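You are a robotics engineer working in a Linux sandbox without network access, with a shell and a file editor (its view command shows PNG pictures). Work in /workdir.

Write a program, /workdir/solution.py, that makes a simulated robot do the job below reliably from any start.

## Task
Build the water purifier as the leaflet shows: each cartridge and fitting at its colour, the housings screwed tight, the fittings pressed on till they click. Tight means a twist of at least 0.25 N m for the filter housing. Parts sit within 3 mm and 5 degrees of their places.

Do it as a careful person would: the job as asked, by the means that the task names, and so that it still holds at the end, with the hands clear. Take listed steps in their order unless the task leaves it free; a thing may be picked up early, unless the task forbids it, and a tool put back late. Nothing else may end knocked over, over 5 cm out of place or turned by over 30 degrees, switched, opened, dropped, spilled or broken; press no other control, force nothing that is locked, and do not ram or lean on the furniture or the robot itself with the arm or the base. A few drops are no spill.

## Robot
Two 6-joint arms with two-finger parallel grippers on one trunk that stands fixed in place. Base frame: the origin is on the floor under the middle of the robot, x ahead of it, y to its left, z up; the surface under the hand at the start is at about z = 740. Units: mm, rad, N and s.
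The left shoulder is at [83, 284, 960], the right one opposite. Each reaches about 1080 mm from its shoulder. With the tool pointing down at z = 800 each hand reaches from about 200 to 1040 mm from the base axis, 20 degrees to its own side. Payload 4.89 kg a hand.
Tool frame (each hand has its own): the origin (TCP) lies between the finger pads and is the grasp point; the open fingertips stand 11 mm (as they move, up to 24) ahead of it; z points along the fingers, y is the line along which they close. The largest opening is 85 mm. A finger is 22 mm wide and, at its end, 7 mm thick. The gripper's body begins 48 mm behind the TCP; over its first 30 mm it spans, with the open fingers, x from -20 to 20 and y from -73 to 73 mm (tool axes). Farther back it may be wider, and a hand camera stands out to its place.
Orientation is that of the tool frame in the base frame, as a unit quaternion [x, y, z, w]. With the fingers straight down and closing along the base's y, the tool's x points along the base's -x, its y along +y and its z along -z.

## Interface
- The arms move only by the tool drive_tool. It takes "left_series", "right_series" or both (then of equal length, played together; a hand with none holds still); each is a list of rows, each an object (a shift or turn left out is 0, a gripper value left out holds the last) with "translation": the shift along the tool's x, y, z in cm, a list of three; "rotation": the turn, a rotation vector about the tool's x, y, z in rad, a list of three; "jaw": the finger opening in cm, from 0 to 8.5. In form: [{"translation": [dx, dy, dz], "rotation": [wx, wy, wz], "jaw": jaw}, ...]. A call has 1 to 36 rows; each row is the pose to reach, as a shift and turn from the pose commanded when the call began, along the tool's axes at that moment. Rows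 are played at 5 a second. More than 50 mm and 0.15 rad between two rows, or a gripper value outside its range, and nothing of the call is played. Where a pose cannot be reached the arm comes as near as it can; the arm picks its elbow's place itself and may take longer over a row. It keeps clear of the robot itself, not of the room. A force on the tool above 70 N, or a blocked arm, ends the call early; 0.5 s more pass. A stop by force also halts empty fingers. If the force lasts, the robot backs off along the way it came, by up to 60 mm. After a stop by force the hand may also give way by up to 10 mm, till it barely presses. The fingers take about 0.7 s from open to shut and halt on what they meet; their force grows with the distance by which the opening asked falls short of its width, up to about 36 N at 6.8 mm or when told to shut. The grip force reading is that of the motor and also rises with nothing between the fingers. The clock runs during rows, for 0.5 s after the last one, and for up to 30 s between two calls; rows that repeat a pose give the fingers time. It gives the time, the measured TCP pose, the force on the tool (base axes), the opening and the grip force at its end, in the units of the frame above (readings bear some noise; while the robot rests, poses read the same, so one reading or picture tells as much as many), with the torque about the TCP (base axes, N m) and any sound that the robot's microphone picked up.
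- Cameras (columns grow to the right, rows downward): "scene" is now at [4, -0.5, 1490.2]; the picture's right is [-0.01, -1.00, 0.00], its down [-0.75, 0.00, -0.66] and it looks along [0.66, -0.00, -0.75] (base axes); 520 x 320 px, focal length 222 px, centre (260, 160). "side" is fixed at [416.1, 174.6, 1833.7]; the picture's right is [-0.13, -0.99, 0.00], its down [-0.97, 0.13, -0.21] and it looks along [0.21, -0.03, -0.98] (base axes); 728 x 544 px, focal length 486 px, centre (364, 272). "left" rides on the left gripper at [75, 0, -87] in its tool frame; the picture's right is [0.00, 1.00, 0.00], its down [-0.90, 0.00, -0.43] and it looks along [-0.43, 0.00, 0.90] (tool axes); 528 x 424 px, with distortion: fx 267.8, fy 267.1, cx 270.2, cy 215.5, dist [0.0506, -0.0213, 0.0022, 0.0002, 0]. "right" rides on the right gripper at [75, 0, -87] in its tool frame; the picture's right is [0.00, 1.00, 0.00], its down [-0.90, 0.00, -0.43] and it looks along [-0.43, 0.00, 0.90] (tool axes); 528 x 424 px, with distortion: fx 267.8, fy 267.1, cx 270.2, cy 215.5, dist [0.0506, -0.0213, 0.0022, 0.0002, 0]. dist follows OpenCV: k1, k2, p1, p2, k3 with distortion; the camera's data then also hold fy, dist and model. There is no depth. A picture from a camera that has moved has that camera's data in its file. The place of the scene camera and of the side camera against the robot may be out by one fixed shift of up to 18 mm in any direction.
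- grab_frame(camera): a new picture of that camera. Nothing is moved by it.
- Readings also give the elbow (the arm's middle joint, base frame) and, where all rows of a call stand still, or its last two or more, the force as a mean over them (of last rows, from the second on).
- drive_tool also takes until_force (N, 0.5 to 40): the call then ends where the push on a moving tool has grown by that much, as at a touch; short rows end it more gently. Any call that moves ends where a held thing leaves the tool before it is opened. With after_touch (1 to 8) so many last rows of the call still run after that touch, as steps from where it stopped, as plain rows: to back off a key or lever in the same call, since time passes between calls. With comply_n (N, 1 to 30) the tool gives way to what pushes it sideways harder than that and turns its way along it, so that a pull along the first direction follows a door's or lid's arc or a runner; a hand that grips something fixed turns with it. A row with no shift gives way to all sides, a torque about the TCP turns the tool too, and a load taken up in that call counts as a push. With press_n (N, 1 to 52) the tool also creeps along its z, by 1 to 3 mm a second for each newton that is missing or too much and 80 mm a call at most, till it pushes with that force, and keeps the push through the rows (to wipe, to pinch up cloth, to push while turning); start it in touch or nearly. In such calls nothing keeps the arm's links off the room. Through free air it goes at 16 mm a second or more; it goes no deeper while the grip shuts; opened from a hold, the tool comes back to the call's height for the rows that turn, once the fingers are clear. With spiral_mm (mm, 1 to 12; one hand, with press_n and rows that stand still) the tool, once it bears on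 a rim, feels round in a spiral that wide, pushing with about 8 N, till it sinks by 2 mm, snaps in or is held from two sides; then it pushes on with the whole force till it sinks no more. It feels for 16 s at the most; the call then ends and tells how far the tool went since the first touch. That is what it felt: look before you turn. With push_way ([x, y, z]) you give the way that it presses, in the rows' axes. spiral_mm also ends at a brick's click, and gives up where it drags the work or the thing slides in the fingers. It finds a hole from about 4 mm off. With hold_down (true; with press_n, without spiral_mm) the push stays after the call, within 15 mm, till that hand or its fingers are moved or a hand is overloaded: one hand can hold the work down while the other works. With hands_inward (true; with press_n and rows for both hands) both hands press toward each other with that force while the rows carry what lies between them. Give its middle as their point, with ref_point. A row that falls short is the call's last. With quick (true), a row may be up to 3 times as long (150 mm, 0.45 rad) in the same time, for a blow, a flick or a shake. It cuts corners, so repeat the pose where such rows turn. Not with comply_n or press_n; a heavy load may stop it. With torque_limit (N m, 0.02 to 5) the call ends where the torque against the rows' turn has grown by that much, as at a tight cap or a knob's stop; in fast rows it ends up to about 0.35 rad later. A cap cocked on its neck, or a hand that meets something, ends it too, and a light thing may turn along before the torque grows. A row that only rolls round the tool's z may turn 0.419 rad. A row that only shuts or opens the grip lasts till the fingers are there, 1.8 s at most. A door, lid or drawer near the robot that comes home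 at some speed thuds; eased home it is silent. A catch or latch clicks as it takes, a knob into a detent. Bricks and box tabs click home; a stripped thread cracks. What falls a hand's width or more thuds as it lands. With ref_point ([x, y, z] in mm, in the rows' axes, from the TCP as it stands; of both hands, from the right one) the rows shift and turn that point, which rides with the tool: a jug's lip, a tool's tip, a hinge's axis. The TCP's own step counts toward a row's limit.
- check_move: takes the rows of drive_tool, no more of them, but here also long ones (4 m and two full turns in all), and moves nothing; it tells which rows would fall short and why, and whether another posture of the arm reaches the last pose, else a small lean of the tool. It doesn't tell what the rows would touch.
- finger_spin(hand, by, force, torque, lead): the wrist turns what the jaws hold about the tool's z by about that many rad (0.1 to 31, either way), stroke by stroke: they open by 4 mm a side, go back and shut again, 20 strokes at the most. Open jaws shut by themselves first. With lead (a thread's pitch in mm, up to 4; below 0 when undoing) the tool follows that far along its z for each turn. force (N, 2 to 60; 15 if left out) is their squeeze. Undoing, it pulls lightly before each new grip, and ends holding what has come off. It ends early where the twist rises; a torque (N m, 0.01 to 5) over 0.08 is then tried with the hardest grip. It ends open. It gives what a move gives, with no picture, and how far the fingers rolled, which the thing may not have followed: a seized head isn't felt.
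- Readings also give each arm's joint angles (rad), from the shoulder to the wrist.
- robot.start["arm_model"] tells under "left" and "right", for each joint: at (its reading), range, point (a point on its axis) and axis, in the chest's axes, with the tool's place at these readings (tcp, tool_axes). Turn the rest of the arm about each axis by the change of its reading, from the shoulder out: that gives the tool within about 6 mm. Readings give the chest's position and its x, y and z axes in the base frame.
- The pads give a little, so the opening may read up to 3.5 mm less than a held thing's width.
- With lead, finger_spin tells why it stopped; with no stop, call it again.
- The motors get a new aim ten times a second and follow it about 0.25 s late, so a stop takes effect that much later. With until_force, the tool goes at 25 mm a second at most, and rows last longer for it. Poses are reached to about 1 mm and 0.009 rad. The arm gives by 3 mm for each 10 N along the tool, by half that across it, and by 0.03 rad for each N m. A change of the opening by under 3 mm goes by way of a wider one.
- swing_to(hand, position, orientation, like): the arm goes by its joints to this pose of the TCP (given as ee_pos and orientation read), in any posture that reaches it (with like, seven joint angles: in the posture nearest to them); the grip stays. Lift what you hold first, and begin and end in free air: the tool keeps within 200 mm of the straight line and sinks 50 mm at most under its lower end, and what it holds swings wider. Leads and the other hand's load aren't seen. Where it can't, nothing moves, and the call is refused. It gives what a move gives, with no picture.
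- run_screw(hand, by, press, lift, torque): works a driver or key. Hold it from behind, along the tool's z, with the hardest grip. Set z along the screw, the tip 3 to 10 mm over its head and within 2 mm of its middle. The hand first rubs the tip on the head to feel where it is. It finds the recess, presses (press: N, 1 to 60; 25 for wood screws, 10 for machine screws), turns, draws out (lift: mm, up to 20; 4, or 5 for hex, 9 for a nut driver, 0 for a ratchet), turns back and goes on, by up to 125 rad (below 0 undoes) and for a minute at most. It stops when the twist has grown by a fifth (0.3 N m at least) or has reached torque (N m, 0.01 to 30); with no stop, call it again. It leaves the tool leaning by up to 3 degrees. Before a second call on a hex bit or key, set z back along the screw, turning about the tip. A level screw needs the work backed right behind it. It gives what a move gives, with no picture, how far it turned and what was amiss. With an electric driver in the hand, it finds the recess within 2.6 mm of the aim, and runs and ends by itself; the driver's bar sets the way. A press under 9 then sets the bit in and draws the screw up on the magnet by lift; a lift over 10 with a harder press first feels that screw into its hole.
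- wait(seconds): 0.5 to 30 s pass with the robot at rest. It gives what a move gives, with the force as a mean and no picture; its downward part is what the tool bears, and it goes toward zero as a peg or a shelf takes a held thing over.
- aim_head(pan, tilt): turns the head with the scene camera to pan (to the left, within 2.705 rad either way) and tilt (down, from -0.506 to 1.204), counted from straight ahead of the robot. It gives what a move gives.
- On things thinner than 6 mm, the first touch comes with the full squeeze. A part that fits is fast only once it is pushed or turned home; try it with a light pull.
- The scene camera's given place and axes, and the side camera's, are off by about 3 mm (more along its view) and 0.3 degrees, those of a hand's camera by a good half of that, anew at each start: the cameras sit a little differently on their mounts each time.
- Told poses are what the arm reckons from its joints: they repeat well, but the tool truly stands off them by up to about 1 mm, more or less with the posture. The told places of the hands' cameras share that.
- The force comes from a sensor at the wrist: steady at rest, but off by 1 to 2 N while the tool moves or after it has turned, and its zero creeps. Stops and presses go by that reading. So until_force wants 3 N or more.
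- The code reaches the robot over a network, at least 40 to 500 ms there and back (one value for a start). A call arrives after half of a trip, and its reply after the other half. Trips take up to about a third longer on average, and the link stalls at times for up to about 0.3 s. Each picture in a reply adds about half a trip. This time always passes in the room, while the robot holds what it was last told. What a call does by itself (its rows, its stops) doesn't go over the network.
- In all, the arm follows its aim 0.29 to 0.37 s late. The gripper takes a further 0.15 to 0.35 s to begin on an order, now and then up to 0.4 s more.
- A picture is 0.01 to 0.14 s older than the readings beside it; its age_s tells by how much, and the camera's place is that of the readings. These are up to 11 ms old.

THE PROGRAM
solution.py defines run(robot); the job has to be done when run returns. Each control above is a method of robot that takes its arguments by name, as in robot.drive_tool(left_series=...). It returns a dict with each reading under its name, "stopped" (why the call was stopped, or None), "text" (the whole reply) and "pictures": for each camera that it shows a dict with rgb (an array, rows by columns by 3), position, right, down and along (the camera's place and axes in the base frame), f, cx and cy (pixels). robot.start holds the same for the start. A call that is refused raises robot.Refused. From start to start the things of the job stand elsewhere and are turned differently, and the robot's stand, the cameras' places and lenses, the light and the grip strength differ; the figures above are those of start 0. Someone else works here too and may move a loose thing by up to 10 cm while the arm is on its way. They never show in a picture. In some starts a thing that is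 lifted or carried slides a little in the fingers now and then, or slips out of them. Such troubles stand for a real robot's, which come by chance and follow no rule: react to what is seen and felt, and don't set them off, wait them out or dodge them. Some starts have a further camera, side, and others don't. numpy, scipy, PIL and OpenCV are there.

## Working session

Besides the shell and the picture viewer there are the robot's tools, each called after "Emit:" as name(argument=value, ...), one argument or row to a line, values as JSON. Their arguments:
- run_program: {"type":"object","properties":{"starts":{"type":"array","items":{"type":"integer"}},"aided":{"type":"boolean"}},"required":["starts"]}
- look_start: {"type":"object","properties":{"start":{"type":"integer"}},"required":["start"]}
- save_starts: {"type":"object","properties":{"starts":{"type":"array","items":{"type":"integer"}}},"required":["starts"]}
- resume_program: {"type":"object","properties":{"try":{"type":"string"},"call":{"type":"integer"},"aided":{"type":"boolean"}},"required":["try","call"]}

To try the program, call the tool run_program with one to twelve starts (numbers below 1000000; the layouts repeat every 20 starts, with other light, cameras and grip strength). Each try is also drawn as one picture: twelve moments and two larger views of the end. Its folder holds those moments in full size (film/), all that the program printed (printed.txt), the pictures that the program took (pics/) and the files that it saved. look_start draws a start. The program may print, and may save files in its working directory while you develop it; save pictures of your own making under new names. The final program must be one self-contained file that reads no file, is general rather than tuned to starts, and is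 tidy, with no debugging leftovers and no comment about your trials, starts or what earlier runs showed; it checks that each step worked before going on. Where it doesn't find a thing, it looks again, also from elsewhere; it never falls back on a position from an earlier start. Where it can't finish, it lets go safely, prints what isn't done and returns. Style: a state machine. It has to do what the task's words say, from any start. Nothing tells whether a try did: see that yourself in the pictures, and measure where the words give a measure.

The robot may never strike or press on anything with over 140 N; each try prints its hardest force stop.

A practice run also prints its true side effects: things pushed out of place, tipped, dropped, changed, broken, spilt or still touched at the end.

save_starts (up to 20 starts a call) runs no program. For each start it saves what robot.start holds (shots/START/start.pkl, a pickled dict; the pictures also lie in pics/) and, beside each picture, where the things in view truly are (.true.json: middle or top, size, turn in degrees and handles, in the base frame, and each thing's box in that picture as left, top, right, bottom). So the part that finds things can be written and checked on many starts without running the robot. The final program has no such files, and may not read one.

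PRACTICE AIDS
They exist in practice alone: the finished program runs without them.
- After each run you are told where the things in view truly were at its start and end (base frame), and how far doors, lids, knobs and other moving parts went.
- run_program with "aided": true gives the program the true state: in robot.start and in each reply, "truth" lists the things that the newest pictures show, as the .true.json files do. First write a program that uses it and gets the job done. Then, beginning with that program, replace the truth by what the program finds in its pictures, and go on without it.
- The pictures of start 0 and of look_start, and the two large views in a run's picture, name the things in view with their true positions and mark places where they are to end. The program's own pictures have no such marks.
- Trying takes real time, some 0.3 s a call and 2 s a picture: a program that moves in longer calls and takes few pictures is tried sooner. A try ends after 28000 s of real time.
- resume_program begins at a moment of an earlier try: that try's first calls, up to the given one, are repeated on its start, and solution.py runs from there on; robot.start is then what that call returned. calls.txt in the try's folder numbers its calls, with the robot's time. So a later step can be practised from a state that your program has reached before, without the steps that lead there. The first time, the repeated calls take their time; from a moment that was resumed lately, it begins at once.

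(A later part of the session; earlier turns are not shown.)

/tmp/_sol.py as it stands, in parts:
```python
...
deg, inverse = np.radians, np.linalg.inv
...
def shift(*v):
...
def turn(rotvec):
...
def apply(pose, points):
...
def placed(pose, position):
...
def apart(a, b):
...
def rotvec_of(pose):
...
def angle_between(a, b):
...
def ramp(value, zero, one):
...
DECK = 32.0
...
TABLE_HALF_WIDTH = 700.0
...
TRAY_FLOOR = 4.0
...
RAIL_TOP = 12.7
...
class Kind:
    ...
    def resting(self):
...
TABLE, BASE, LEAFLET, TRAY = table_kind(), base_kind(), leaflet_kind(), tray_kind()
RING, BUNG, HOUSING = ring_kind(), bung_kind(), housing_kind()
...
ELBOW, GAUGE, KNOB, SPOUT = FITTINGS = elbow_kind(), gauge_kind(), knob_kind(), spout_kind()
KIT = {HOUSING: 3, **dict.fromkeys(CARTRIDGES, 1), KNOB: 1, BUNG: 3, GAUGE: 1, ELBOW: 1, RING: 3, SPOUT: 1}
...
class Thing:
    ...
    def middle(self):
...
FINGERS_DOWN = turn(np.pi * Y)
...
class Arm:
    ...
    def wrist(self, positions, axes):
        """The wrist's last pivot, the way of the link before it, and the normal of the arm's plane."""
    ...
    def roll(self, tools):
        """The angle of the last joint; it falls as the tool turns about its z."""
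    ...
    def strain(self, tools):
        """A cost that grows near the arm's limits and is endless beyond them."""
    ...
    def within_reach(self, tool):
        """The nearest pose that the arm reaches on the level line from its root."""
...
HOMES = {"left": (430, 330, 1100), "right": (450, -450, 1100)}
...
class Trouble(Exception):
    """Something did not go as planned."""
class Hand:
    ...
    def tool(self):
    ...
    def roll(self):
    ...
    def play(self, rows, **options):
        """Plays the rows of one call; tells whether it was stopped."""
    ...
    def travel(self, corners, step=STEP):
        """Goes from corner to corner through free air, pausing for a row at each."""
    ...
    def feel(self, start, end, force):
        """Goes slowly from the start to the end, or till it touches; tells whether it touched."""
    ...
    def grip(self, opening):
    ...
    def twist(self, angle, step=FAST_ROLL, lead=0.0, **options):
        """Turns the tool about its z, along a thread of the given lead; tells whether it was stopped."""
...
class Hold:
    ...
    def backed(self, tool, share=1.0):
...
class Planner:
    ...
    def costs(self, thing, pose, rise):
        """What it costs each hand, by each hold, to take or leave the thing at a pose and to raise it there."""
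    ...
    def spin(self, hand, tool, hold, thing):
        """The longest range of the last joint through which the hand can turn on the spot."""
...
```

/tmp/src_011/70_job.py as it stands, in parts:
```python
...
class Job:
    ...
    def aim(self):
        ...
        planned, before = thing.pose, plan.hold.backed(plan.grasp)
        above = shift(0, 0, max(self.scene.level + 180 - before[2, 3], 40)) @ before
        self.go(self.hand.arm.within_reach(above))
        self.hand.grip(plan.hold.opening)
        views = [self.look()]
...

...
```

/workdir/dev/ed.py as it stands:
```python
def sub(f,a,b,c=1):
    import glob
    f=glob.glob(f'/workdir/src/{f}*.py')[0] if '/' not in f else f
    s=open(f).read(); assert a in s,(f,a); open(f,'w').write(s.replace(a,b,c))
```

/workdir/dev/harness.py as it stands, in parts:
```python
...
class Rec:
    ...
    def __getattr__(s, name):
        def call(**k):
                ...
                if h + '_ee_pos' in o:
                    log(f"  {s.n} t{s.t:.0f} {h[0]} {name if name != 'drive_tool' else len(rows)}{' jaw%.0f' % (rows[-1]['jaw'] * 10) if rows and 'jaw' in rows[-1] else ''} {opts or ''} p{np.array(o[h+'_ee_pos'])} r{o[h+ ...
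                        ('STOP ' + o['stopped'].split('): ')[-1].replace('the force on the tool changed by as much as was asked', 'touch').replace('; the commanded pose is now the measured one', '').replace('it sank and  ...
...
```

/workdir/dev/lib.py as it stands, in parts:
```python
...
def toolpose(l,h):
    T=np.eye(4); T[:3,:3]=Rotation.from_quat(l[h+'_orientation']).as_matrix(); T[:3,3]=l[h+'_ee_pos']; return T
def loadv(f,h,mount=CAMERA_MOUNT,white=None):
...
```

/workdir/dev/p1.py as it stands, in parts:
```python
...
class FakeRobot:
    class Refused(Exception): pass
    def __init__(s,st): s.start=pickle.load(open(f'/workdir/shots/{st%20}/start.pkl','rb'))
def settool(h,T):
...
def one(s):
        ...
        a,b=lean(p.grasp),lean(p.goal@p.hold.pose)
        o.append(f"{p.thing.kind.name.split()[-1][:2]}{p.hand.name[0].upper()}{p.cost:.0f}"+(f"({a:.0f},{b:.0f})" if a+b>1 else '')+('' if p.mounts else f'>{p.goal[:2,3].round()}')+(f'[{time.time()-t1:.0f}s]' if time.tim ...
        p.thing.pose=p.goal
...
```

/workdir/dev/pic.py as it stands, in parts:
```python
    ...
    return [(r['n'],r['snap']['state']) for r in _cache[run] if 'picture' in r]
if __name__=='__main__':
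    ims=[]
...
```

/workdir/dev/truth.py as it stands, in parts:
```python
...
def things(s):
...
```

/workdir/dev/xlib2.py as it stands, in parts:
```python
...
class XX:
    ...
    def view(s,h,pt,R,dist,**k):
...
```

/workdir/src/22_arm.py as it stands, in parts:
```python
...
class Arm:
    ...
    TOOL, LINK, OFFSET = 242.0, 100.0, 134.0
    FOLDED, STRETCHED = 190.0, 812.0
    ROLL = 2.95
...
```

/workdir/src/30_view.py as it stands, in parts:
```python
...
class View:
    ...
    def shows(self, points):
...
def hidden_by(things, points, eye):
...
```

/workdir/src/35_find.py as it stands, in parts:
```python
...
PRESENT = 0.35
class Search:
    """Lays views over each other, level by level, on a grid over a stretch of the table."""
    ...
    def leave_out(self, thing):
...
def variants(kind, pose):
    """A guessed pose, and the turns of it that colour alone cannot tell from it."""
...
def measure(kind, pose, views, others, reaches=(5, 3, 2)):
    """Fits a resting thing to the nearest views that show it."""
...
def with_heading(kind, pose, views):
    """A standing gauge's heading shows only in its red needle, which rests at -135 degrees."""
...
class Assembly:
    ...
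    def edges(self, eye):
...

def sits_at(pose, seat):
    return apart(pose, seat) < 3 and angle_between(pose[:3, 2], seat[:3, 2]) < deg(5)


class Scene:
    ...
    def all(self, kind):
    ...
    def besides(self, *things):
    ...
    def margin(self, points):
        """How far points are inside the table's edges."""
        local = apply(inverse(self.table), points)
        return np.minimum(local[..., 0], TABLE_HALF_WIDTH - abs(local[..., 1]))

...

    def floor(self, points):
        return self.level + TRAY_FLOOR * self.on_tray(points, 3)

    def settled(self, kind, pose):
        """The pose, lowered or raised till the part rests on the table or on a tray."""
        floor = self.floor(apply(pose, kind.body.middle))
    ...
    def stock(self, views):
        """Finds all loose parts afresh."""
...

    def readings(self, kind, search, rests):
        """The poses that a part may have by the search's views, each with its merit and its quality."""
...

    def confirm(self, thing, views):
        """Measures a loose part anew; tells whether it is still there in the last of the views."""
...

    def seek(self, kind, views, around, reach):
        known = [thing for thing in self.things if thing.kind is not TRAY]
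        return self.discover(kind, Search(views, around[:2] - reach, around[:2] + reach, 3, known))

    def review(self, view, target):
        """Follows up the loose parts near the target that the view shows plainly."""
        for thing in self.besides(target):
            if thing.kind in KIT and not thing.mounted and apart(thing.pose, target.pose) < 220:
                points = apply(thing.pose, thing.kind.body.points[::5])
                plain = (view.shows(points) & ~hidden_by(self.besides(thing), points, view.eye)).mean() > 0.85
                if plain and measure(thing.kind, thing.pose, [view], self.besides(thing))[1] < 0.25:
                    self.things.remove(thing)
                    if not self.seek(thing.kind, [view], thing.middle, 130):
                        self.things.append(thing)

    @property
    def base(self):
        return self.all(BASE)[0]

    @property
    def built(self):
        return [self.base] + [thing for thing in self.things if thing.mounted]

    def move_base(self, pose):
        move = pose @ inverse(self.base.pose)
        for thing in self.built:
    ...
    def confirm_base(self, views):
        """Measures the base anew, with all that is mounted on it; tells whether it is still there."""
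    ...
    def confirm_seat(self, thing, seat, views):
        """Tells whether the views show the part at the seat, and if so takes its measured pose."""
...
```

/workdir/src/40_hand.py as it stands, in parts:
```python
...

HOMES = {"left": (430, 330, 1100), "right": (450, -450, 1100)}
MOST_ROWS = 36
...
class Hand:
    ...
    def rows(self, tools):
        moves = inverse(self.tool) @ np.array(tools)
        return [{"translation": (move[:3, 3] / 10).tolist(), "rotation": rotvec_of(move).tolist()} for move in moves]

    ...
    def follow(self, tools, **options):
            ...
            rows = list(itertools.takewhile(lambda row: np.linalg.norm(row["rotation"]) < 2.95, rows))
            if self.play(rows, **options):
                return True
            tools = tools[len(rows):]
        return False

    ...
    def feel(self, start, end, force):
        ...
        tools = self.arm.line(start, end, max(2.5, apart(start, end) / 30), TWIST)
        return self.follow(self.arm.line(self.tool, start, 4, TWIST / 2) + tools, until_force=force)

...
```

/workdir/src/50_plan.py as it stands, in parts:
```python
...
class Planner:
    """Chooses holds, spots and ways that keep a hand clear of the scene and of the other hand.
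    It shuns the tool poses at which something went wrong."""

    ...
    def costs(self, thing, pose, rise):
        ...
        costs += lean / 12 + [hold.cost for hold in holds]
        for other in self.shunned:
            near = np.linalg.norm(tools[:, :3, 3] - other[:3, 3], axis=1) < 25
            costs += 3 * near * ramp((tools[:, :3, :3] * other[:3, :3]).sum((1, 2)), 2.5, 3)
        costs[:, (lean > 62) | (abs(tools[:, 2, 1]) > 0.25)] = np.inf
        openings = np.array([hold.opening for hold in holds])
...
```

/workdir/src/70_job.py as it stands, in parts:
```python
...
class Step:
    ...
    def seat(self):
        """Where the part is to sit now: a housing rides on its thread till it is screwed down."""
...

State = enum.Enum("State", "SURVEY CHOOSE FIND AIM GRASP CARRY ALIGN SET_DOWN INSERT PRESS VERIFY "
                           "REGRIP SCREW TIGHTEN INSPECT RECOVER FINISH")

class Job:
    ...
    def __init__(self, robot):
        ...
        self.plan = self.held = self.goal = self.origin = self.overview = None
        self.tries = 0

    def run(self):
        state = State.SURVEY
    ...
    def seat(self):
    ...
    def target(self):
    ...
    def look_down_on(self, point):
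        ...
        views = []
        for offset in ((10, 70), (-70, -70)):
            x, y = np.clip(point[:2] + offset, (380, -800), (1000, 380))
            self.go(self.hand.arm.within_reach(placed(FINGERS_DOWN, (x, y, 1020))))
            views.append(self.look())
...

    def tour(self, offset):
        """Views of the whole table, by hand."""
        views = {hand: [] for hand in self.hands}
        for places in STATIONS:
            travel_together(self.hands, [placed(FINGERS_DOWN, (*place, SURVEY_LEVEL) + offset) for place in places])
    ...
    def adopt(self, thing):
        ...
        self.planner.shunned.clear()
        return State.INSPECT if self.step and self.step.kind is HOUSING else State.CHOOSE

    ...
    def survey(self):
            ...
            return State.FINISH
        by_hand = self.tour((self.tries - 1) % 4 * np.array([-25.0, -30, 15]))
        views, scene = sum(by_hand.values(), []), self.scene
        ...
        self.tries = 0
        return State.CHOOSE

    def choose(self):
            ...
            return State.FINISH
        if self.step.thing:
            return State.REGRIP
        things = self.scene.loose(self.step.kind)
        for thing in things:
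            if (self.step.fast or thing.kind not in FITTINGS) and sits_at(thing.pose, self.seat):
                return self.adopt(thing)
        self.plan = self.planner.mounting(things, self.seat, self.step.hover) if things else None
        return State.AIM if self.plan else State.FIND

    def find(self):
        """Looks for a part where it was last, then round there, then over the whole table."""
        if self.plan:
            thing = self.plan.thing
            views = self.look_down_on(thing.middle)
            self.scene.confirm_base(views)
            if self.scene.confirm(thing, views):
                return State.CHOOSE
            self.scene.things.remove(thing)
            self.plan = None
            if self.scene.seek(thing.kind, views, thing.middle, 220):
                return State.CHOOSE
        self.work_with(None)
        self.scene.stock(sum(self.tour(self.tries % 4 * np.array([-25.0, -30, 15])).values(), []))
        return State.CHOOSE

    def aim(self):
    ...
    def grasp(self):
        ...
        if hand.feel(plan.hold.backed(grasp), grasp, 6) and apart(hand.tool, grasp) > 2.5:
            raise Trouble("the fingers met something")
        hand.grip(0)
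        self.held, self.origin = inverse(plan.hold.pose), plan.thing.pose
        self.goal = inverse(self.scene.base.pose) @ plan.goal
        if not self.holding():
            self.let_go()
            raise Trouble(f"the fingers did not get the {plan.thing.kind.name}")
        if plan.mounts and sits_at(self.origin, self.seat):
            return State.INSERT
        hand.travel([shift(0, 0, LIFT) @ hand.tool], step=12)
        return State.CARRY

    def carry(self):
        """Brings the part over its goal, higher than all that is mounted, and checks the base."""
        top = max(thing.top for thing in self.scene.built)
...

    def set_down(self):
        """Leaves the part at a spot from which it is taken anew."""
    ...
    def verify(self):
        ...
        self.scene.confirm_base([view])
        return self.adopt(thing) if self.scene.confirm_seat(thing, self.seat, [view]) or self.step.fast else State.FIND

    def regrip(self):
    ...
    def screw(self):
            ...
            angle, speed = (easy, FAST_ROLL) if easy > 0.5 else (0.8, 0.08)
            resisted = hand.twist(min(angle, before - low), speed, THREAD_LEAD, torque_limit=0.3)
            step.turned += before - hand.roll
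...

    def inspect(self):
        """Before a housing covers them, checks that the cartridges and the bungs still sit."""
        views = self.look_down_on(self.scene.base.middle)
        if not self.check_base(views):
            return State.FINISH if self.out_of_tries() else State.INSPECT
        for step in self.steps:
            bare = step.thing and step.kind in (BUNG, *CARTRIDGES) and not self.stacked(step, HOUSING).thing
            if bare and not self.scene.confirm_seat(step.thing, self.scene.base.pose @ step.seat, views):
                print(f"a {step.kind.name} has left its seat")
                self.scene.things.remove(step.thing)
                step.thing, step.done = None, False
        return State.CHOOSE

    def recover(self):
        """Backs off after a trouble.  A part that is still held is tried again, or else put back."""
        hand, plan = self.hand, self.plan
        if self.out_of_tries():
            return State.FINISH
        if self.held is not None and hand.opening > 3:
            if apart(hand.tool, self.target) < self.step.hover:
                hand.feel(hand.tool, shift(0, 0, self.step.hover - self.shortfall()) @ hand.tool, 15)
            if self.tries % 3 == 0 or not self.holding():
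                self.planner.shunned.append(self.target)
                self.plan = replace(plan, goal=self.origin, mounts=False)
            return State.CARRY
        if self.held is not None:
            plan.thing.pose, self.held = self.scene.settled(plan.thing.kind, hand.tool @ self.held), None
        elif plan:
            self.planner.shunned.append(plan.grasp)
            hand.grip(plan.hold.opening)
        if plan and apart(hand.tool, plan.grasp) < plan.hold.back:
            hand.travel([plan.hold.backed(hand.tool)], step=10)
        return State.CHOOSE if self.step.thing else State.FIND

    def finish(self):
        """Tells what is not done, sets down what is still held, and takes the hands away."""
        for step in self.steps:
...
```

```bash
cd /workdir/dev && python - <<'E'
from ed import sub
sub('22','FOLDED, STRETCHED = 190.0, 812.0','FOLDED, STRETCHED = 153.0, 812.0')
sub('40','HOMES = {"left": (430, 330, 1100), "right": (450, -450, 1100)}','HOMES = {"left": (380, 330, 1250), "right": (400, -450, 1200)}')
# stop following where the arm falls short
sub('40','''            if self.play(rows, **options):
                return True
            tools = tools[len(rows):]
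''','''            if self.play(rows, **options):
                return True
            tools = tools[len(rows):] if apart(self.tool, tools[len(rows) - 1]) < 10 else []
''')
# finding
sub('35','''def sits_at(pose, seat):
    return apart(pose, seat) < 3 and angle_between(pose[:3, 2], seat[:3, 2]) < deg(5)
''','''def sits_at(kind, pose, seat):
    """A housing may stand farther off, since the fingers will centre it on its thread."""
    offset, lean = (8, 8) if kind is HOUSING else (3, 5)
    return apart(pose, seat) < offset and angle_between(pose[:3, 2], seat[:3, 2]) < deg(lean)
''')
sub('35','sits_at(pose, seat)','sits_at(kind, pose, seat)')
sub('35','''        return np.minimum(local[..., 0], TABLE_HALF_WIDTH - abs(local[..., 1]))''','''        return np.minimum(local[..., 0], TABLE_HALF_WIDTH - 30 - abs(local[..., 1]))''')
sub('35','''"""How far points are inside the table's edges."""''','''"""How far points are inside the stretch of the table on which things stand."""''')
sub('35','''    def floor(self, points):
        return self.level + TRAY_FLOOR * self.on_tray(points, 3)

    def settled(self, kind, pose):
        """The pose, lowered or raised till the part rests on the table or on a tray."""''','''    def on_deck(self, points):
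        return (abs(apply(inverse(self.base.pose), points)[..., :2]) < BASE.body.half[:2]).all(-1)

    def floor(self, points):
        return self.level + np.maximum(TRAY_FLOOR * self.on_tray(points, 3), DECK * self.on_deck(points))

    def settled(self, kind, pose):
        """The pose, lowered or raised till the part rests on the table, on a tray or on the base."""''')
import re
s=open('/workdir/src/35_find.py').read()
a=s.index('    def readings('); b=s.index('    def confirm(self')
s=s[:a]+'''    def readings(self, kind, search, rests, allowed, raised=0.0):
        """The poses that a part may have by the search's views, each with its merit and its quality."""
        guesses = [(score, pose if raised else self.settled(kind, pose)) for rest in rests
                   for score, pose in search.guesses(kind, shift(0, 0, self.level + max(raised, 2)) @ rest,
                                                     8 if kind is SPOUT else 3, allowed)]
        enough = 0.6 * max([0.4] + [score for score, _ in guesses])
        for score, pose in guesses:
            for start in variants(kind, pose) if score >= enough else ():
                fitted, quality = measure(kind, start, search.views, self.things)
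                yield quality + 0.5 * score + 0.1 * (pose[2, 2] > 0.95), quality, fitted

    def enlist(self, kind, search, readings, enough=PRESENT):
        """Adds a part by the best of the readings, if that is good enough."""
        _, quality, pose = max(readings, key=lambda entry: entry[0], default=(0, 0, None))
        if quality < enough:
            return None
        self.things.append(Thing(kind, with_heading(kind, pose, search.views)))
        search.leave_out(self.things[-1])
        return self.things[-1]

    def discover(self, kind, search):
        """Looks for a part on the table and the trays.  Only there can a spout stand, or a ring lie on rails."""
        for tray in self.all(TRAY) if kind is SPOUT else ():
            search.leave_out(tray)
        standing, *tipped = kind.resting()
        on_table, on_tray = self.margin(search.points) > 0, self.on_tray(search.points, 25)
        found = list(self.readings(kind, search, [standing], on_tray if kind is SPOUT else on_table))
        if kind is RING:
            found += self.readings(kind, search, [standing], on_tray, RAIL_TOP)
        if kind.body.extent < 30 or all(quality < 0.5 for _, quality, _ in found):
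            found += self.readings(kind, search, tipped, on_table)
        return self.enlist(kind, search, found)

'''+s[b:]
a=s.index('    def seek(self'); b=s.index('    @property\n    def base')
s=s[:a]+'''    def seek(self, kind, views, around, reach):
        known = [thing for thing in self.things if thing.kind is not TRAY]
        return self.discover(kind, Search(views, around[:2] - reach, around[:2] + reach, 3, known))

    def seek_on_deck(self, kind, views):
        around = self.base.middle[:2]
        search = Search(views, around - 150, around + 150, 3, [thing for thing in self.things if thing.kind in KIT])
        readings = self.readings(kind, search, kind.resting(), self.on_deck(search.points), DECK)
        return self.enlist(kind, search, readings, enough=0.55)

    def in_plain_sight(self, thing, view, share):
        points = apply(thing.pose, thing.kind.body.points[::5])
        return (view.shows(points) & ~hidden_by(self.besides(thing), points, view.eye)).mean() > share

    def review(self, view, target):
        """Follows up the loose parts near the target that the view shows plainly."""
        for thing in self.besides(target):
            near = thing.kind in KIT and not thing.mounted and apart(thing.pose, target.pose) < 220
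            plain = near and self.in_plain_sight(thing, view, 0.85)
            if plain and measure(thing.kind, thing.pose, [view], self.besides(thing))[1] < 0.25:
                self.things.remove(thing)
                if not self.seek(thing.kind, [view], thing.middle, 130):
                    self.things.append(thing)

'''+s[b:]
open('/workdir/src/35_find.py','w').write(s)
# planner
sub('50','''    It shuns the tool poses at which something went wrong."""''','''    It shuns the tool poses at which something went wrong, the more so for the hand to which it happened."""''')
sub('50','''        for other in self.shunned:
            near = np.linalg.norm(tools[:, :3, 3] - other[:3, 3], axis=1) < 25
            costs += 3 * near * ramp((tools[:, :3, :3] * other[:3, :3]).sum((1, 2)), 2.5, 3)
''','''        for hand, other in self.shunned:
            near = np.linalg.norm(tools[:, :3, 3] - other[:3, 3], axis=1) < 25
            costs += 3 * near * ramp((tools[:, :3, :3] * other[:3, :3]).sum((1, 2)), 2.5, 3)
            costs[self.hands.index(hand)] += 2 * near
''')
sub('50','''        above = shift(0, 0, max(self.scene.level + 180 - before[2, 3], 40)) @ before
        tools = np.array([plan.hand.arm.within_reach(above @ shift(0, side, 0)) for side in (45, -45, 0)])
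''','''        tools = np.array([plan.hand.arm.within_reach(shift(0, 0, rise) @ before @ shift(0, side, 0))
                          for rise in (max(self.scene.level + 180 - before[2, 3], 40), 0) for side in (45, -45, 0)])
''')
# job
sub('70','''"REGRIP SCREW TIGHTEN INSPECT''','''"REGRIP CENTRE SCREW TIGHTEN INSPECT''')
sub('70','''        self.tries = 0

    def run''','''        self.tries, self.jolted = 0, False

    def run''')
sub('70','''        for offset in ((10, 70), (-70, -70)):
            x, y = np.clip(point[:2] + offset, (380, -800), (1000, 380))
            self.go(self.hand.arm.within_reach(placed(FINGERS_DOWN, (x, y, 1020))))''','''        for offset in ((45, 70), (0, -70)):
            x, y = np.clip(point[:2] + offset, (380, -800), (1000, 380))
            self.go(self.hand.arm.within_reach(placed(FINGERS_DOWN, (x, y, 1020))))''')
sub('70','''        return State.INSPECT if self.step and self.step.kind is HOUSING else State.CHOOSE''','''        return State.CHOOSE''')
sub('70','''        if self.step.thing:
            return State.REGRIP
        things''','''        if self.jolted:
            return State.INSPECT
        if self.step.thing:
            return State.REGRIP
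        things''')
sub('70','sits_at(thing.pose, self.seat)','sits_at(thing.kind, thing.pose, self.seat)')
sub('70','sits_at(self.origin, self.seat)','sits_at(plan.thing.kind, self.origin, self.seat)')
sub('70','''        """Looks for a part where it was last, then round there, then over the whole table."""
        if self.plan:
            thing = self.plan.thing
            views = self.look_down_on(thing.middle)
            self.scene.confirm_base(views)
            if self.scene.confirm(thing, views):
                return State.CHOOSE
            self.scene.things.remove(thing)
            self.plan = None
            if self.scene.seek(thing.kind, views, thing.middle, 220):
                return State.CHOOSE
        self.work_with(None)
        self.scene.stock(sum(self.tour(self.tries % 4 * np.array([-25.0, -30, 15])).values(), []))
        return State.CHOOSE
''','''        """Looks for the part where it was last, at its seat, and round about."""
        scene, thing = self.scene, self.plan.thing
        views = self.look_down_on(thing.middle)
        scene.confirm_base(views)
        maybe_seated = thing.kind is self.step.kind and apart(thing.pose, self.seat) < 150
        if maybe_seated and scene.confirm_seat(thing, self.seat, views) or scene.confirm(thing, views):
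            return State.CHOOSE
        scene.things.remove(thing)
        self.plan = None
        return State.CHOOSE if scene.seek(thing.kind, views, thing.middle, 220) else State.SEARCH

    def search(self):
        """Looks for all loose parts over the whole table, and for the one that is still missing on the base."""
        self.work_with(None)
        self.scene.stock(sum(self.tour().values(), []))
        if len(self.scene.all(self.step.kind)) < KIT[self.step.kind]:
            views = self.look_down_on(self.scene.base.middle)
            seated = Thing(self.step.kind, self.seat)
            if self.check_base(views) and self.scene.confirm_seat(seated, self.seat, views):
                self.scene.things.append(seated)
            else:
                self.scene.seek_on_deck(self.step.kind, views)
        return State.CHOOSE
''')
sub('70','SURVEY CHOOSE FIND AIM','SURVEY CHOOSE FIND SEARCH AIM')
sub('70','return State.AIM if self.plan else State.FIND','return State.AIM if self.plan else State.SEARCH')
sub('70','''    def tour(self, offset):
        """Views of the whole table, by hand."""
        views = {hand: [] for hand in self.hands}
''','''    def tour(self):
        """Views of the whole table, by hand; each tour takes them from other places than the last."""
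        views, offset = {hand: [] for hand in self.hands}, next(self.tours) % 4 * np.array([-25.0, -30, 15])
''')
sub('70','''self.tour((self.tries - 1) % 4 * np.array([-25.0, -30, 15]))''','self.tour()')
sub('70','''        self.tries, self.jolted = 0, False
''','''        self.tries, self.jolted, self.tours = 0, False, itertools.count()
''')
sub('70','''        return self.adopt(thing) if self.scene.confirm_seat(thing, self.seat, [view]) or self.step.fast else State.FIND
''','''        if self.scene.confirm_seat(thing, self.seat, [view]) or self.step.fast:
            return self.adopt(thing)
        self.jolted = True
        return State.FIND
''')
sub('70','''            raise Trouble("the fingers met something")
        return State.SCREW
''','''            raise Trouble("the fingers met something")
        offset = np.linalg.norm((self.step.thing.pose - self.seat)[:2, 3])
        return State.CENTRE if offset > 1.5 or self.tries > 1 else State.SCREW

    def centre(self):
        """Nudges the housing onto the middle of its thread, from two ways at right angles."""
        hand, hold = self.hand, self.plan.hold
        low = self.planner.spin(hand, hand.tool, hold, self.step.thing)[0]
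        for angle in (0, min(np.pi / 2, hand.roll - low)):
            hand.twist(angle)
            hand.grip(0)
            hand.grip(hold.opening)
        return State.SCREW
''')
s=open('/workdir/src/70_job.py').read()
a=s.index('    def inspect('); b=s.index('    def finish(')
s=s[:a]+'''    def inspect(self):
        """After a trouble at the base, checks that the parts that merely lie on it are still there."""
        scene, views = self.scene, self.look_down_on(self.scene.base.middle)
        self.jolted = not self.check_base(views)
        for step in self.steps if not self.jolted else ():
            bare = step.done and not step.fast and not self.stacked(step, HOUSING).thing
            plain = [view for view in views if bare and scene.in_plain_sight(step.thing, view, 0.35)]
            if plain and not scene.confirm_seat(step.thing, scene.base.pose @ step.seat, plain):
                print(f"a {step.kind.name} has left its seat")
                scene.things.remove(step.thing)
                step.thing, step.done = None, False
        return State.CHOOSE

    def recover(self):
        """Backs off after a trouble.  A part that is still held is tried again, or else put back."""
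        hand, plan = self.hand, self.plan
        if self.out_of_tries():
            return State.FINISH
        self.jolted |= bool(self.scene.things and self.scene.on_deck(hand.tool[:3, 3]))
        if self.held is not None and hand.opening > 3:
            if apart(hand.tool, self.target) < self.step.hover:
                hand.feel(hand.tool, shift(0, 0, self.step.hover - self.shortfall()) @ hand.tool, 15)
            if self.tries % 3 == 0 or not self.holding():
                self.planner.shunned.append((hand, self.target))
                self.plan = replace(plan, goal=self.origin, mounts=False)
            return State.CARRY
        if self.held is not None:
            plan.thing.pose, self.held = self.scene.settled(plan.thing.kind, hand.tool @ self.held), None
        elif plan:
            self.planner.shunned.append((plan.hand, plan.grasp))
            hand.grip(plan.hold.opening)
        if plan and apart(hand.tool, plan.grasp) < plan.hold.back:
            hand.travel([plan.hold.backed(hand.tool)], step=10)
        return State.FIND if plan and not self.step.thing else State.CHOOSE

'''+s[b:]
open('/workdir/src/70_job.py','w').write(s)
E
cat > mock.py <<'E'
from lib import *
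import traceback
KINDS={k.name:k for k in [TABLE,BASE,LEAFLET,TRAY,*KIT]}
class Mock:
    class Refused(Exception): pass
    def __init__(s,st):
        s.start=pickle.load(open(f'/workdir/shots/{st%20}/start.pkl','rb')); s.T={h:toolpose(s.start,h) for h in HOMES}; s.w=dict(left=85,right=85); s.t=0; s.n=0; s.notes=[]; s.tz=0; s.by={}
    def reply(s,stopped=None,heard=None):
        o=dict(stopped=stopped,heard=heard,t=s.t)
        for h,T in s.T.items():
            o[h+'_ee_pos']=T[:3,3]; o[h+'_orientation']=Rotation.from_matrix(T[:3,:3]).as_quat(); o[h+'_width']=s.w[h]; o[h+'_wrist_torque']=[0,0,s.tz]; o[h+'_ft_force']=[0,0,0]
        return o
    def tick(s,d): s.t+=d; s.by[s.j._state]=s.by.get(s.j._state,0)+d
    def drive_tool(s,**k):
        j=s.j; s.n+=1; s.tick(.9); stopped=heard=None
        for h in HOMES:
            rows=k.get(h+'_series'); hand=[x for x in j.hands if x.name==h][0]
            if not rows: continue
            assert len(rows)<=36
            P=[np.eye(4)]+[placed(turn(r.get('rotation',[0,0,0])),10*np.array(r.get('translation',[0,0,0]))) for r in rows]
            for a,b in zip(P,P[1:]):
                rv=rotvec_of(inverse(a)@b)
                if apart(a,b)>50 or np.linalg.norm(rv)>(0.419 if np.linalg.norm(rv[:2])<1e-3 else .15): raise s.Refused(f'row too long {apart(a,b):.0f} {rv}')
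            T0=s.T[h]; bad=np.isinf(hand.arm.strain(T0@np.array(P[1:])))
            if bad.any():
                T=T0@P[1+bad.argmax()]; pivot,link,normal=hand.arm.wrist(T[:3,3],T[:3,2])
                s.notes.append(f'[{j._state} {h[0]} unreach {bad.sum()}/{len(bad)} span {np.linalg.norm(np.cross(pivot-100*link-hand.arm.root,normal)):.0f} r{hand.arm.roll(T):.2f}]')
            for i,(p,r) in enumerate(zip(P[1:],rows)):
                if h=='left' or 'left_series' not in k: s.tick(max(.2,apart(P[i],p)/25 if 'until_force' in k else 0))
                s.T[h]=T0@p
                if 'jaw' in r:
                    s.w[h]=r['jaw']*10 or j.plan.hold.width; s.tick(.7); s.tz=0
                if 'until_force' in k and j._state in('insert','set_down') and s.T[h][2,3]<j.target[2,3]:
                    s.T[h][2,3]=j.target[2,3]; stopped='touch'; heard='snap'*(j.step.kind in FITTINGS); break
                if 'torque_limit' in k and j.step.turned+r['rotation'][2]>19.1: stopped='torque'; break
                if j._state=='tighten' and 'rotation' in r and s.w[h]<60: s.tz+=.15
        return s.reply(stopped,heard)
class FV:
    def __init__(s,t): s.tool=t
    def taken_from(s,t): return s
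def mk(st):
    R=Mock(st); j=R.j=Job(R); L=pickle.load(open(f'/workdir/dev/scene{st}.pkl','rb')); S=j.scene
    def survey():
        j.tour(); S.table=L[0][1]; S.things=[Thing(KINDS[n],p) for n,p in L[1:]]; return State.CHOOSE
    j.survey=survey
    S.confirm=S.confirm_base=lambda *a:True; S.review=lambda *a:None
    def cs(t,seat,v): t.pose=seat; return True
    S.confirm_seat=cs
    for h in j.hands: h.look=lambda h=h:(R.tick(1.2),FV(h.tool))[1]
    return R,j
refit=lambda body,pose,*a:(pose,1)
lean=lambda T:np.degrees(np.arccos(np.clip(-T[2,2],-1,1)))
_print=print
def one(st):
    global print
    R,j=mk(st); t0=time.time(); o=R.notes
    print=lambda m:o.append('!!'+m) if not m.startswith('done') else None
    def wrap_state(name):
        f=getattr(j,name)
        def g():
            j._state=name; c=time.process_time(); out=f(); R.tick(time.process_time()-c); p=j.plan
            if name=='choose' and out is State.AIM:
                a,b=lean(p.grasp),lean(p.goal@p.hold.pose)
                o.append(f"{p.thing.kind.name.split()[-1][:2]}{p.hand.name[0].upper()}{p.cost:.0f}"+(f"({a:.0f},{b:.0f})" if a+b>1 else '')+('' if p.mounts else f'>{p.goal[:2,3].round()}'))
            if name=='regrip': o.append('s'+p.hand.name[0].upper()+f'{-p.cost:.0f}')
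            if name=='search': raise SystemError('search')
            return out
        setattr(j,name,g)
    for s_ in State: wrap_state(s_.name.lower())
    try: j.run()
    except Exception: o.append(traceback.format_exc()[-600:])
    _print(st,f'cpu{time.time()-t0:.0f} t{R.t:.0f} n{R.n}',' '.join(o),{k:round(v) for k,v in R.by.items()} if len(sys.argv)==2 else '',flush=True)
if __name__=='__main__':
    from multiprocessing import Pool
    cv2.setNumThreads(1)
    Pool(2).map(one,[int(a) for a in sys.argv[1:]] or range(21,41),1)
E
OMP_NUM_THREADS=1 timeout 560 python mock.py
```

```text
22 cpu1 t46 n13 riR4              ~~~~~^^^^^^^^^^^^^^^^^^^^^^^^^^^^^^^^^^^^^^^^^^^^^^^^^^^^^^^^^^^^^^^^^^^^^^^^
  File "/tmp/_sol.py", line 922, in refit
    best = fit(body, pose, views, likely, (4, 2.5, 2), others)
  File "/tmp/_sol.py", line 788, in fit
    matches = [match_edges(view, body, pose_at(total), reach, others) for view in views]
               ~~~~~~~~~~~^^^^^^^^^^^^^^^^^^^^^^^^^^^^^^^^^^^^^^^^^^^
  File "/tmp/_sol.py", line 741, in match_edges
    rows = body.edges(apply(inverse(pose), view.eye))
                                           ^^^^^^^^
AttributeError: 'FV' object has no attribute 'eye'
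 
21 cpu1 t45 n13 riL3              ~~~~~^^^^^^^^^^^^^^^^^^^^^^^^^^^^^^^^^^^^^^^^^^^^^^^^^^^^^^^^^^^^^^^^^^^^^^^^
  File "/tmp/_sol.py", line 922, in refit
    best = fit(body, pose, views, likely, (4, 2.5, 2), others)
  File "/tmp/_sol.py", line 788, in fit
    matches = [match_edges(view, body, pose_at(total), reach, others) for view in views]
               ~~~~~~~~~~~^^^^^^^^^^^^^^^^^^^^^^^^^^^^^^^^^^^^^^^^^^^
  File "/tmp/_sol.py", line 741, in match_edges
    rows = body.edges(apply(inverse(pose), view.eye))
                                           ^^^^^^^^
AttributeError: 'FV' object has no attribute 'eye'
 
23 cpu0 t45 n13 riL3              ~~~~~^^^^^^^^^^^^^^^^^^^^^^^^^^^^^^^^^^^^^^^^^^^^^^^^^^^^^^^^^^^^^^^^^^^^^^^^
  File "/tmp/_sol.py", line 922, in refit
    best = fit(body, pose, views, likely, (4, 2.5, 2), others)
  File "/tmp/_sol.py", line 788, in fit
    matches = [match_edges(view, body, pose_at(total), reach, others) for view in views]
               ~~~~~~~~~~~^^^^^^^^^^^^^^^^^^^^^^^^^^^^^^^^^^^^^^^^^^^
  File "/tmp/_sol.py", line 741, in match_edges
    rows = body.edges(apply(inverse(pose), view.eye))
                                           ^^^^^^^^
AttributeError: 'FV' object has no attribute 'eye'
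 
24 cpu1 t46 n13 riR4              ~~~~~^^^^^^^^^^^^^^^^^^^^^^^^^^^^^^^^^^^^^^^^^^^^^^^^^^^^^^^^^^^^^^^^^^^^^^^^
  File "/tmp/_sol.py", line 922, in refit
    best = fit(body, pose, views, likely, (4, 2.5, 2), others)
  File "/tmp/_sol.py", line 788, in fit
    matches = [match_edges(view, body, pose_at(total), reach, others) for view in views]
               ~~~~~~~~~~~^^^^^^^^^^^^^^^^^^^^^^^^^^^^^^^^^^^^^^^^^^^
  File "/tmp/_sol.py", line 741, in match_edges
    rows = body.edges(apply(inverse(pose), view.eye))
                                           ^^^^^^^^
AttributeError: 'FV' object has no attribute 'eye'
 
25 cpu0 t45 n13 riR3              ~~~~~^^^^^^^^^^^^^^^^^^^^^^^^^^^^^^^^^^^^^^^^^^^^^^^^^^^^^^^^^^^^^^^^^^^^^^^^
  File "/tmp/_sol.py", line 922, in refit
    best = fit(body, pose, views, likely, (4, 2.5, 2), others)
  File "/tmp/_sol.py", line 788, in fit
    matches = [match_edges(view, body, pose_at(total), reach, others) for view in views]
               ~~~~~~~~~~~^^^^^^^^^^^^^^^^^^^^^^^^^^^^^^^^^^^^^^^^^^^
  File "/tmp/_sol.py", line 741, in match_edges
    rows = body.edges(apply(inverse(pose), view.eye))
                                           ^^^^^^^^
AttributeError: 'FV' object has no attribute 'eye'
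 
26 cpu1 t45 n13 riR3              ~~~~~^^^^^^^^^^^^^^^^^^^^^^^^^^^^^^^^^^^^^^^^^^^^^^^^^^^^^^^^^^^^^^^^^^^^^^^^
  File "/tmp/_sol.py", line 922, in refit
    best = fit(body, pose, views, likely, (4, 2.5, 2), others)
  File "/tmp/_sol.py", line 788, in fit
    matches = [match_edges(view, body, pose_at(total), reach, others) for view in views]
               ~~~~~~~~~~~^^^^^^^^^^^^^^^^^^^^^^^^^^^^^^^^^^^^^^^^^^^
  File "/tmp/_sol.py", line 741, in match_edges
    rows = body.edges(apply(inverse(pose), view.eye))
                                           ^^^^^^^^
AttributeError: 'FV' object has no attribute 'eye'
 
27 cpu1 t47 n13 riR3              ~~~~~^^^^^^^^^^^^^^^^^^^^^^^^^^^^^^^^^^^^^^^^^^^^^^^^^^^^^^^^^^^^^^^^^^^^^^^^
  File "/tmp/_sol.py", line 922, in refit
    best = fit(body, pose, views, likely, (4, 2.5, 2), others)
  File "/tmp/_sol.py", line 788, in fit
    matches = [match_edges(view, body, pose_at(total), reach, others) for view in views]
               ~~~~~~~~~~~^^^^^^^^^^^^^^^^^^^^^^^^^^^^^^^^^^^^^^^^^^^
  File "/tmp/_sol.py", line 741, in match_edges
    rows = body.edges(apply(inverse(pose), view.eye))
                                           ^^^^^^^^
AttributeError: 'FV' object has no attribute 'eye'
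 
28 cpu1 t45 n13 riR4              ~~~~~^^^^^^^^^^^^^^^^^^^^^^^^^^^^^^^^^^^^^^^^^^^^^^^^^^^^^^^^^^^^^^^^^^^^^^^^
  File "/tmp/_sol.py", line 922, in refit
    best = fit(body, pose, views, likely, (4, 2.5, 2), others)
  File "/tmp/_sol.py", line 788, in fit
    matches = [match_edges(view, body, pose_at(total), reach, others) for view in views]
               ~~~~~~~~~~~^^^^^^^^^^^^^^^^^^^^^^^^^^^^^^^^^^^^^^^^^^^
  File "/tmp/_sol.py", line 741, in match_edges
    rows = body.edges(apply(inverse(pose), view.eye))
                                           ^^^^^^^^
AttributeError: 'FV' object has no attribute 'eye'
 
29 cpu1 t46 n13 riR4              ~~~~~^^^^^^^^^^^^^^^^^^^^^^^^^^^^^^^^^^^^^^^^^^^^^^^^^^^^^^^^^^^^^^^^^^^^^^^^
  File "/tmp/_sol.py", line 922, in refit
    best = fit(body, pose, views, likely, (4, 2.5, 2), others)
  File "/tmp/_sol.py", line 788, in fit
    matches = [match_edges(view, body, pose_at(total), reach, others) for view in views]
               ~~~~~~~~~~~^^^^^^^^^^^^^^^^^^^^^^^^^^^^^^^^^^^^^^^^^^^
  File "/tmp/_sol.py", line 741, in match_edges
    rows = body.edges(apply(inverse(pose), view.eye))
                                           ^^^^^^^^
AttributeError: 'FV' object has no attribute 'eye'
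 
30 cpu0 t46 n13 riR3              ~~~~~^^^^^^^^^^^^^^^^^^^^^^^^^^^^^^^^^^^^^^^^^^^^^^^^^^^^^^^^^^^^^^^^^^^^^^^^
  File "/tmp/_sol.py", line 922, in refit
    best = fit(body, pose, views, likely, (4, 2.5, 2), others)
  File "/tmp/_sol.py", line 788, in fit
    matches = [match_edges(view, body, pose_at(total), reach, others) for view in views]
               ~~~~~~~~~~~^^^^^^^^^^^^^^^^^^^^^^^^^^^^^^^^^^^^^^^^^^^
  File "/tmp/_sol.py", line 741, in match_edges
    rows = body.edges(apply(inverse(pose), view.eye))
                                           ^^^^^^^^
AttributeError: 'FV' object has no attribute 'eye'
 
32 cpu0 t46 n13 riL4              ~~~~~^^^^^^^^^^^^^^^^^^^^^^^^^^^^^^^^^^^^^^^^^^^^^^^^^^^^^^^^^^^^^^^^^^^^^^^^
  File "/tmp/_sol.py", line 922, in refit
    best = fit(body, pose, views, likely, (4, 2.5, 2), others)
  File "/tmp/_sol.py", line 788, in fit
    matches = [match_edges(view, body, pose_at(total), reach, others) for view in views]
               ~~~~~~~~~~~^^^^^^^^^^^^^^^^^^^^^^^^^^^^^^^^^^^^^^^^^^^
  File "/tmp/_sol.py", line 741, in match_edges
    rows = body.edges(apply(inverse(pose), view.eye))
                                           ^^^^^^^^
AttributeError: 'FV' object has no attribute 'eye'
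 
31 cpu1 t45 n13 riR3              ~~~~~^^^^^^^^^^^^^^^^^^^^^^^^^^^^^^^^^^^^^^^^^^^^^^^^^^^^^^^^^^^^^^^^^^^^^^^^
  File "/tmp/_sol.py", line 922, in refit
    best = fit(body, pose, views, likely, (4, 2.5, 2), others)
  File "/tmp/_sol.py", line 788, in fit
    matches = [match_edges(view, body, pose_at(total), reach, others) for view in views]
               ~~~~~~~~~~~^^^^^^^^^^^^^^^^^^^^^^^^^^^^^^^^^^^^^^^^^^^
  File "/tmp/_sol.py", line 741, in match_edges
    rows = body.edges(apply(inverse(pose), view.eye))
                                           ^^^^^^^^
AttributeError: 'FV' object has no attribute 'eye'
 
33 cpu1 t47 n13 riR3              ~~~~~^^^^^^^^^^^^^^^^^^^^^^^^^^^^^^^^^^^^^^^^^^^^^^^^^^^^^^^^^^^^^^^^^^^^^^^^
  File "/tmp/_sol.py", line 922, in refit
    best = fit(body, pose, views, likely, (4, 2.5, 2), others)
  File "/tmp/_sol.py", line 788, in fit
    matches = [match_edges(view, body, pose_at(total), reach, others) for view in views]
               ~~~~~~~~~~~^^^^^^^^^^^^^^^^^^^^^^^^^^^^^^^^^^^^^^^^^^^
  File "/tmp/_sol.py", line 741, in match_edges
    rows = body.edges(apply(inverse(pose), view.eye))
                                           ^^^^^^^^
AttributeError: 'FV' object has no attribute 'eye'
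 
34 cpu1 t45 n13 riR4              ~~~~~^^^^^^^^^^^^^^^^^^^^^^^^^^^^^^^^^^^^^^^^^^^^^^^^^^^^^^^^^^^^^^^^^^^^^^^^
  File "/tmp/_sol.py", line 922, in refit
    best = fit(body, pose, views, likely, (4, 2.5, 2), others)
  File "/tmp/_sol.py", line 788, in fit
    matches = [match_edges(view, body, pose_at(total), reach, others) for view in views]
               ~~~~~~~~~~~^^^^^^^^^^^^^^^^^^^^^^^^^^^^^^^^^^^^^^^^^^^
  File "/tmp/_sol.py", line 741, in match_edges
    rows = body.edges(apply(inverse(pose), view.eye))
                                           ^^^^^^^^
AttributeError: 'FV' object has no attribute 'eye'
 
35 cpu1 t44 n13 riL3              ~~~~~^^^^^^^^^^^^^^^^^^^^^^^^^^^^^^^^^^^^^^^^^^^^^^^^^^^^^^^^^^^^^^^^^^^^^^^^
  File "/tmp/_sol.py", line 922, in refit
    best = fit(body, pose, views, likely, (4, 2.5, 2), others)
  File "/tmp/_sol.py", line 788, in fit
    matches = [match_edges(view, body, pose_at(total), reach, others) for view in views]
               ~~~~~~~~~~~^^^^^^^^^^^^^^^^^^^^^^^^^^^^^^^^^^^^^^^^^^^
  File "/tmp/_sol.py", line 741, in match_edges
    rows = body.edges(apply(inverse(pose), view.eye))
                                           ^^^^^^^^
AttributeError: 'FV' object has no attribute 'eye'
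 
36 cpu1 t46 n13 riR4              ~~~~~^^^^^^^^^^^^^^^^^^^^^^^^^^^^^^^^^^^^^^^^^^^^^^^^^^^^^^^^^^^^^^^^^^^^^^^^
  File "/tmp/_sol.py", line 922, in refit
    best = fit(body, pose, views, likely, (4, 2.5, 2), others)
  File "/tmp/_sol.py", line 788, in fit
    matches = [match_edges(view, body, pose_at(total), reach, others) for view in views]
               ~~~~~~~~~~~^^^^^^^^^^^^^^^^^^^^^^^^^^^^^^^^^^^^^^^^^^^
  File "/tmp/_sol.py", line 741, in match_edges
    rows = body.edges(apply(inverse(pose), view.eye))
                                           ^^^^^^^^
AttributeError: 'FV' object has no attribute 'eye'
 
37 cpu1 t47 n13 riR3              ~~~~~^^^^^^^^^^^^^^^^^^^^^^^^^^^^^^^^^^^^^^^^^^^^^^^^^^^^^^^^^^^^^^^^^^^^^^^^
  File "/tmp/_sol.py", line 922, in refit
    best = fit(body, pose, views, likely, (4, 2.5, 2), others)
  File "/tmp/_sol.py", line 788, in fit
    matches = [match_edges(view, body, pose_at(total), reach, others) for view in views]
               ~~~~~~~~~~~^^^^^^^^^^^^^^^^^^^^^^^^^^^^^^^^^^^^^^^^^^^
  File "/tmp/_sol.py", line 741, in match_edges
    rows = body.edges(apply(inverse(pose), view.eye))
                                           ^^^^^^^^
AttributeError: 'FV' object has no attribute 'eye'
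 
38 cpu0 t46 n13 riR3              ~~~~~^^^^^^^^^^^^^^^^^^^^^^^^^^^^^^^^^^^^^^^^^^^^^^^^^^^^^^^^^^^^^^^^^^^^^^^^
  File "/tmp/_sol.py", line 922, in refit
    best = fit(body, pose, views, likely, (4, 2.5, 2), others)
  File "/tmp/_sol.py", line 788, in fit
    matches = [match_edges(view, body, pose_at(total), reach, others) for view in views]
               ~~~~~~~~~~~^^^^^^^^^^^^^^^^^^^^^^^^^^^^^^^^^^^^^^^^^^^
  File "/tmp/_sol.py", line 741, in match_edges
    rows = body.edges(apply(inverse(pose), view.eye))
                                           ^^^^^^^^
AttributeError: 'FV' object has no attribute 'eye'
 
39 cpu1 t45 n13 riL4              ~~~~~^^^^^^^^^^^^^^^^^^^^^^^^^^^^^^^^^^^^^^^^^^^^^^^^^^^^^^^^^^^^^^^^^^^^^^^^
  File "/tmp/_sol.py", line 922, in refit
    best = fit(body, pose, views, likely, (4, 2.5, 2), others)
  File "/tmp/_sol.py", line 788, in fit
    matches = [match_edges(view, body, pose_at(total), reach, others) for view in views]
               ~~~~~~~~~~~^^^^^^^^^^^^^^^^^^^^^^^^^^^^^^^^^^^^^^^^^^^
  File "/tmp/_sol.py", line 741, in match_edges
    rows = body.edges(apply(inverse(pose), view.eye))
                                           ^^^^^^^^
AttributeError: 'FV' object has no attribute 'eye'
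 
40 cpu0 t44 n13 riL3              ~~~~~^^^^^^^^^^^^^^^^^^^^^^^^^^^^^^^^^^^^^^^^^^^^^^^^^^^^^^^^^^^^^^^^^^^^^^^^
  File "/tmp/_sol.py", line 922, in refit
    best = fit(body, pose, views, likely, (4, 2.5, 2), others)
  File "/tmp/_sol.py", line 788, in fit
    matches = [match_edges(view, body, pose_at(total), reach, others) for view in views]
               ~~~~~~~~~~~^^^^^^^^^^^^^^^^^^^^^^^^^^^^^^^^^^^^^^^^^^^
  File "/tmp/_sol.py", line 741, in match_edges
    rows = body.edges(apply(inverse(pose), view.eye))
                                           ^^^^^^^^
AttributeError: 'FV' object has no attribute 'eye'
 
```

```bash
cd /workdir/dev && sed -i 's/^refit=lambda/import lib; lib.refit=lambda/; s/    print=lambda m/    lib.print=lambda m/; s/\[-600:\]/[-200:]/' mock.py && OMP_NUM_THREADS=1 timeout 200 python mock.py 21 && OMP_NUM_THREADS=1 timeout 500 python mock.py | cut -c1-700
```

```text
21 cpu10 t802 n267 riL3 riL4 riL4 caR0 caR0 caR0 buR4 buL4 buL6 hoL0 sL5 hoL0 sL5 hoL0 sL5 knL20(45,50)>[508.  62.] knL8(40,45) gaL1 spR0 elR2(10,10) {'survey': 19, 'choose': 8, 'aim': 152, 'grasp': 137, 'carry': 84, 'align': 45, 'insert': 106, 'verify': 23, 'regrip': 33, 'screw': 140, 'tighten': 30, 'set_down': 7, 'press': 14, 'finish': 4}
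22 cpu8 t764 n256 riR4 riR4 riR4 caR0 caR0 caR3(10,10) buR4 buR4 buR8(10,10) hoR0 sR5 hoR3(10,10) sR5 hoL6(30,30) sR5 knR3 gaR0 spR0 elR2 
21 cpu12 t804 n267 riL3 riL4 riL4 caR0 caR0 caR0 buR4 buL4 buL6 hoL0 sL5 hoL0 sL5 hoL0 sL5 knL20(45,50)>[508.  62.] knL8(40,45) gaL1 spR0 elR2(10,10) 
23 cpu7 t783 n262 riL3 riR4 riR4 caR0 caR0 caR0 buR4 buL5 buR7 hoR0 sR5 hoR1 sR5 hoL4(20,20) sR5 knR0 gaR0 spR0 elR3 
24 cpu8 t783 n261 riR4 riR4 riL4 caR0 caR0 caR0 buR4 buL4 buL5 hoL0 sL5 hoL0 sL5 hoL0 sL5 knL0 gaR1 spR0 elL3 
26 cpu5 t774 n260 riR3 riR4 riR4 caR0 caR0 caR0 buR4 buL4 buL8(10,10) hoL0 sL5 hoL0 sL5 hoL4(20,20) sR5 knR1 gaR2 spR0 elR2 
25 cpu11 t792 n268 riR3 riR4 riL4 caR0 caR0 caR0 buR4 buR4 buR4 hoR0 sR5 hoL0 sL5 hoL0 sL5 knL1 gaR10(20,45)>[ 892. -440.] gaR0 spR0 elR2 
28 cpu10 t816 n272 riR4 riR4 riR4 caR0 caR0 caR2(10,10) buR4 buL5 buL8>[748. -56.] buR4 hoR0 sR5 hoL2(10,10) sR5 hoL6(30,30) sR5 knR2 gaR1 spR0 elR2 
27 cpu11 t817 n271 riR3 riR4 riR4 caR0 caR0 caR0 buL4 buL6 buR16(45,45)>[ 460. -164.] buR4 hoR0 sR5 hoL0 sL5 hoL0 sL5 knR2(10,10) gaR1 spR1 elR4 
30 cpu6 t774 n259 riR3 riR3 riR4 caR0 caR0 caR0 buR4 buL4 buL6 hoR1 sR5 hoL1 sL5 hoL0 sL5 knL1 gaR2 spR1 elR2 
29 cpu7 t771 n257 riR4 riR4 riL4 caR1 caR0 caR0 buL4 buL4 buL5 hoL0 sL5 hoL0 sL5 hoL0 sL5 knL2(10,10) gaR3 spR1 elR2 
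31 cpu11 t788 n261 riR3 riR4 riL4 caR0 caR0 caR0 buL4 buL7(10,10) buL9(10,10) hoL0 sL5 hoL0 sL5 hoL0 sL5 knL0 gaL1 spR1 elL2 
32 cpu12 t810 n272 riL4 riR4 riR4 caR0 caR0 caR0 buR4 buR4 buL9>[628.   4.] buR4 hoL1 sL5 hoL2(10,10) sR5 hoR2(10,10) sR5 knR0 gaR1 spR0 elR3 
33 cpu7 t803 n268 riR3 riR4 riR4 caR0 caR0 caR0 buR4 buL4 buL5 hoR0 sR5 hoR0 sR5 hoR0 sR5 knL1 !!carry: no clear way !!carry: no clear way knR3(10,10) gaR0 spR1 elR3(10,10) 
35 cpu6 t759 n257 riL3 riL4 riL4 caR0 caR0 caR0 buR4 buR4 buL6 hoL0 sL5 hoL0 sL5 hoL0 sL5 knR1 gaR0 spR0 elL6(30,30) 
34 cpu12 t806 n270 riR4 riR3 riL4 caR0 caR0 caR0 buR7 buL8 buR16(45,45)>[412. 124.] buR4 hoL0 sL5 hoL0 sL5 hoL0 sL5 knL0 gaL0 spL0 elL2(10,10) 
36 cpu8 t759 n255 riR4 riR4 riR4 caR0 caR0 caR0 buL4 buL4 buL4 hoL0 sL5 hoL0 sL5 hoL0 sL5 knL0 gaL1 spR0 elR2 
37 cpu9 t744 n253 riR3 riR4 riR4 caR0 caR0 caR0 buR4 buR4 buR6 hoR0 sR5 hoR0 sR5 hoR0 sR5 knR0 gaR0 spR0 elR2(10,10) 
39 cpu8 t432 n139 riL4 riR4 riL8>[688.  16.] riR4 caR2(10,10) caR1 caR0 buR7(10,10) buR4 buL11(10,10)>[ 604. -152.] buR4 hoL2(10,10) !!regrip: no hand can turn the housing  1085, in in_plain_sight
    return (view.shows(points) & ~hidden_by(self.besides(thing), points, view.eye)).mean() > share
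            ^^^^^^^^^^
AttributeError: 'FV' object has no attribute 'shows'
 
38 cpu14 t834 n275 riR3 riR3 riL4 caL0 caR0 caR0 buL4 buL5 buR16(45,45)>[ 556. -116.] buR4 hoL0 sL5 hoL0 sL5 hoL0 sL5 knR4 gaR1 spR1 elR3 
40 cpu6 t761 n257 riL3 riL4 riL4 caR1 caR0 caR0 buR4 buR4 buL4 hoL0 sL5 hoL0 sL5 hoL0 sL5 knL0 gaR3(10,10) spR0 elR2 
```

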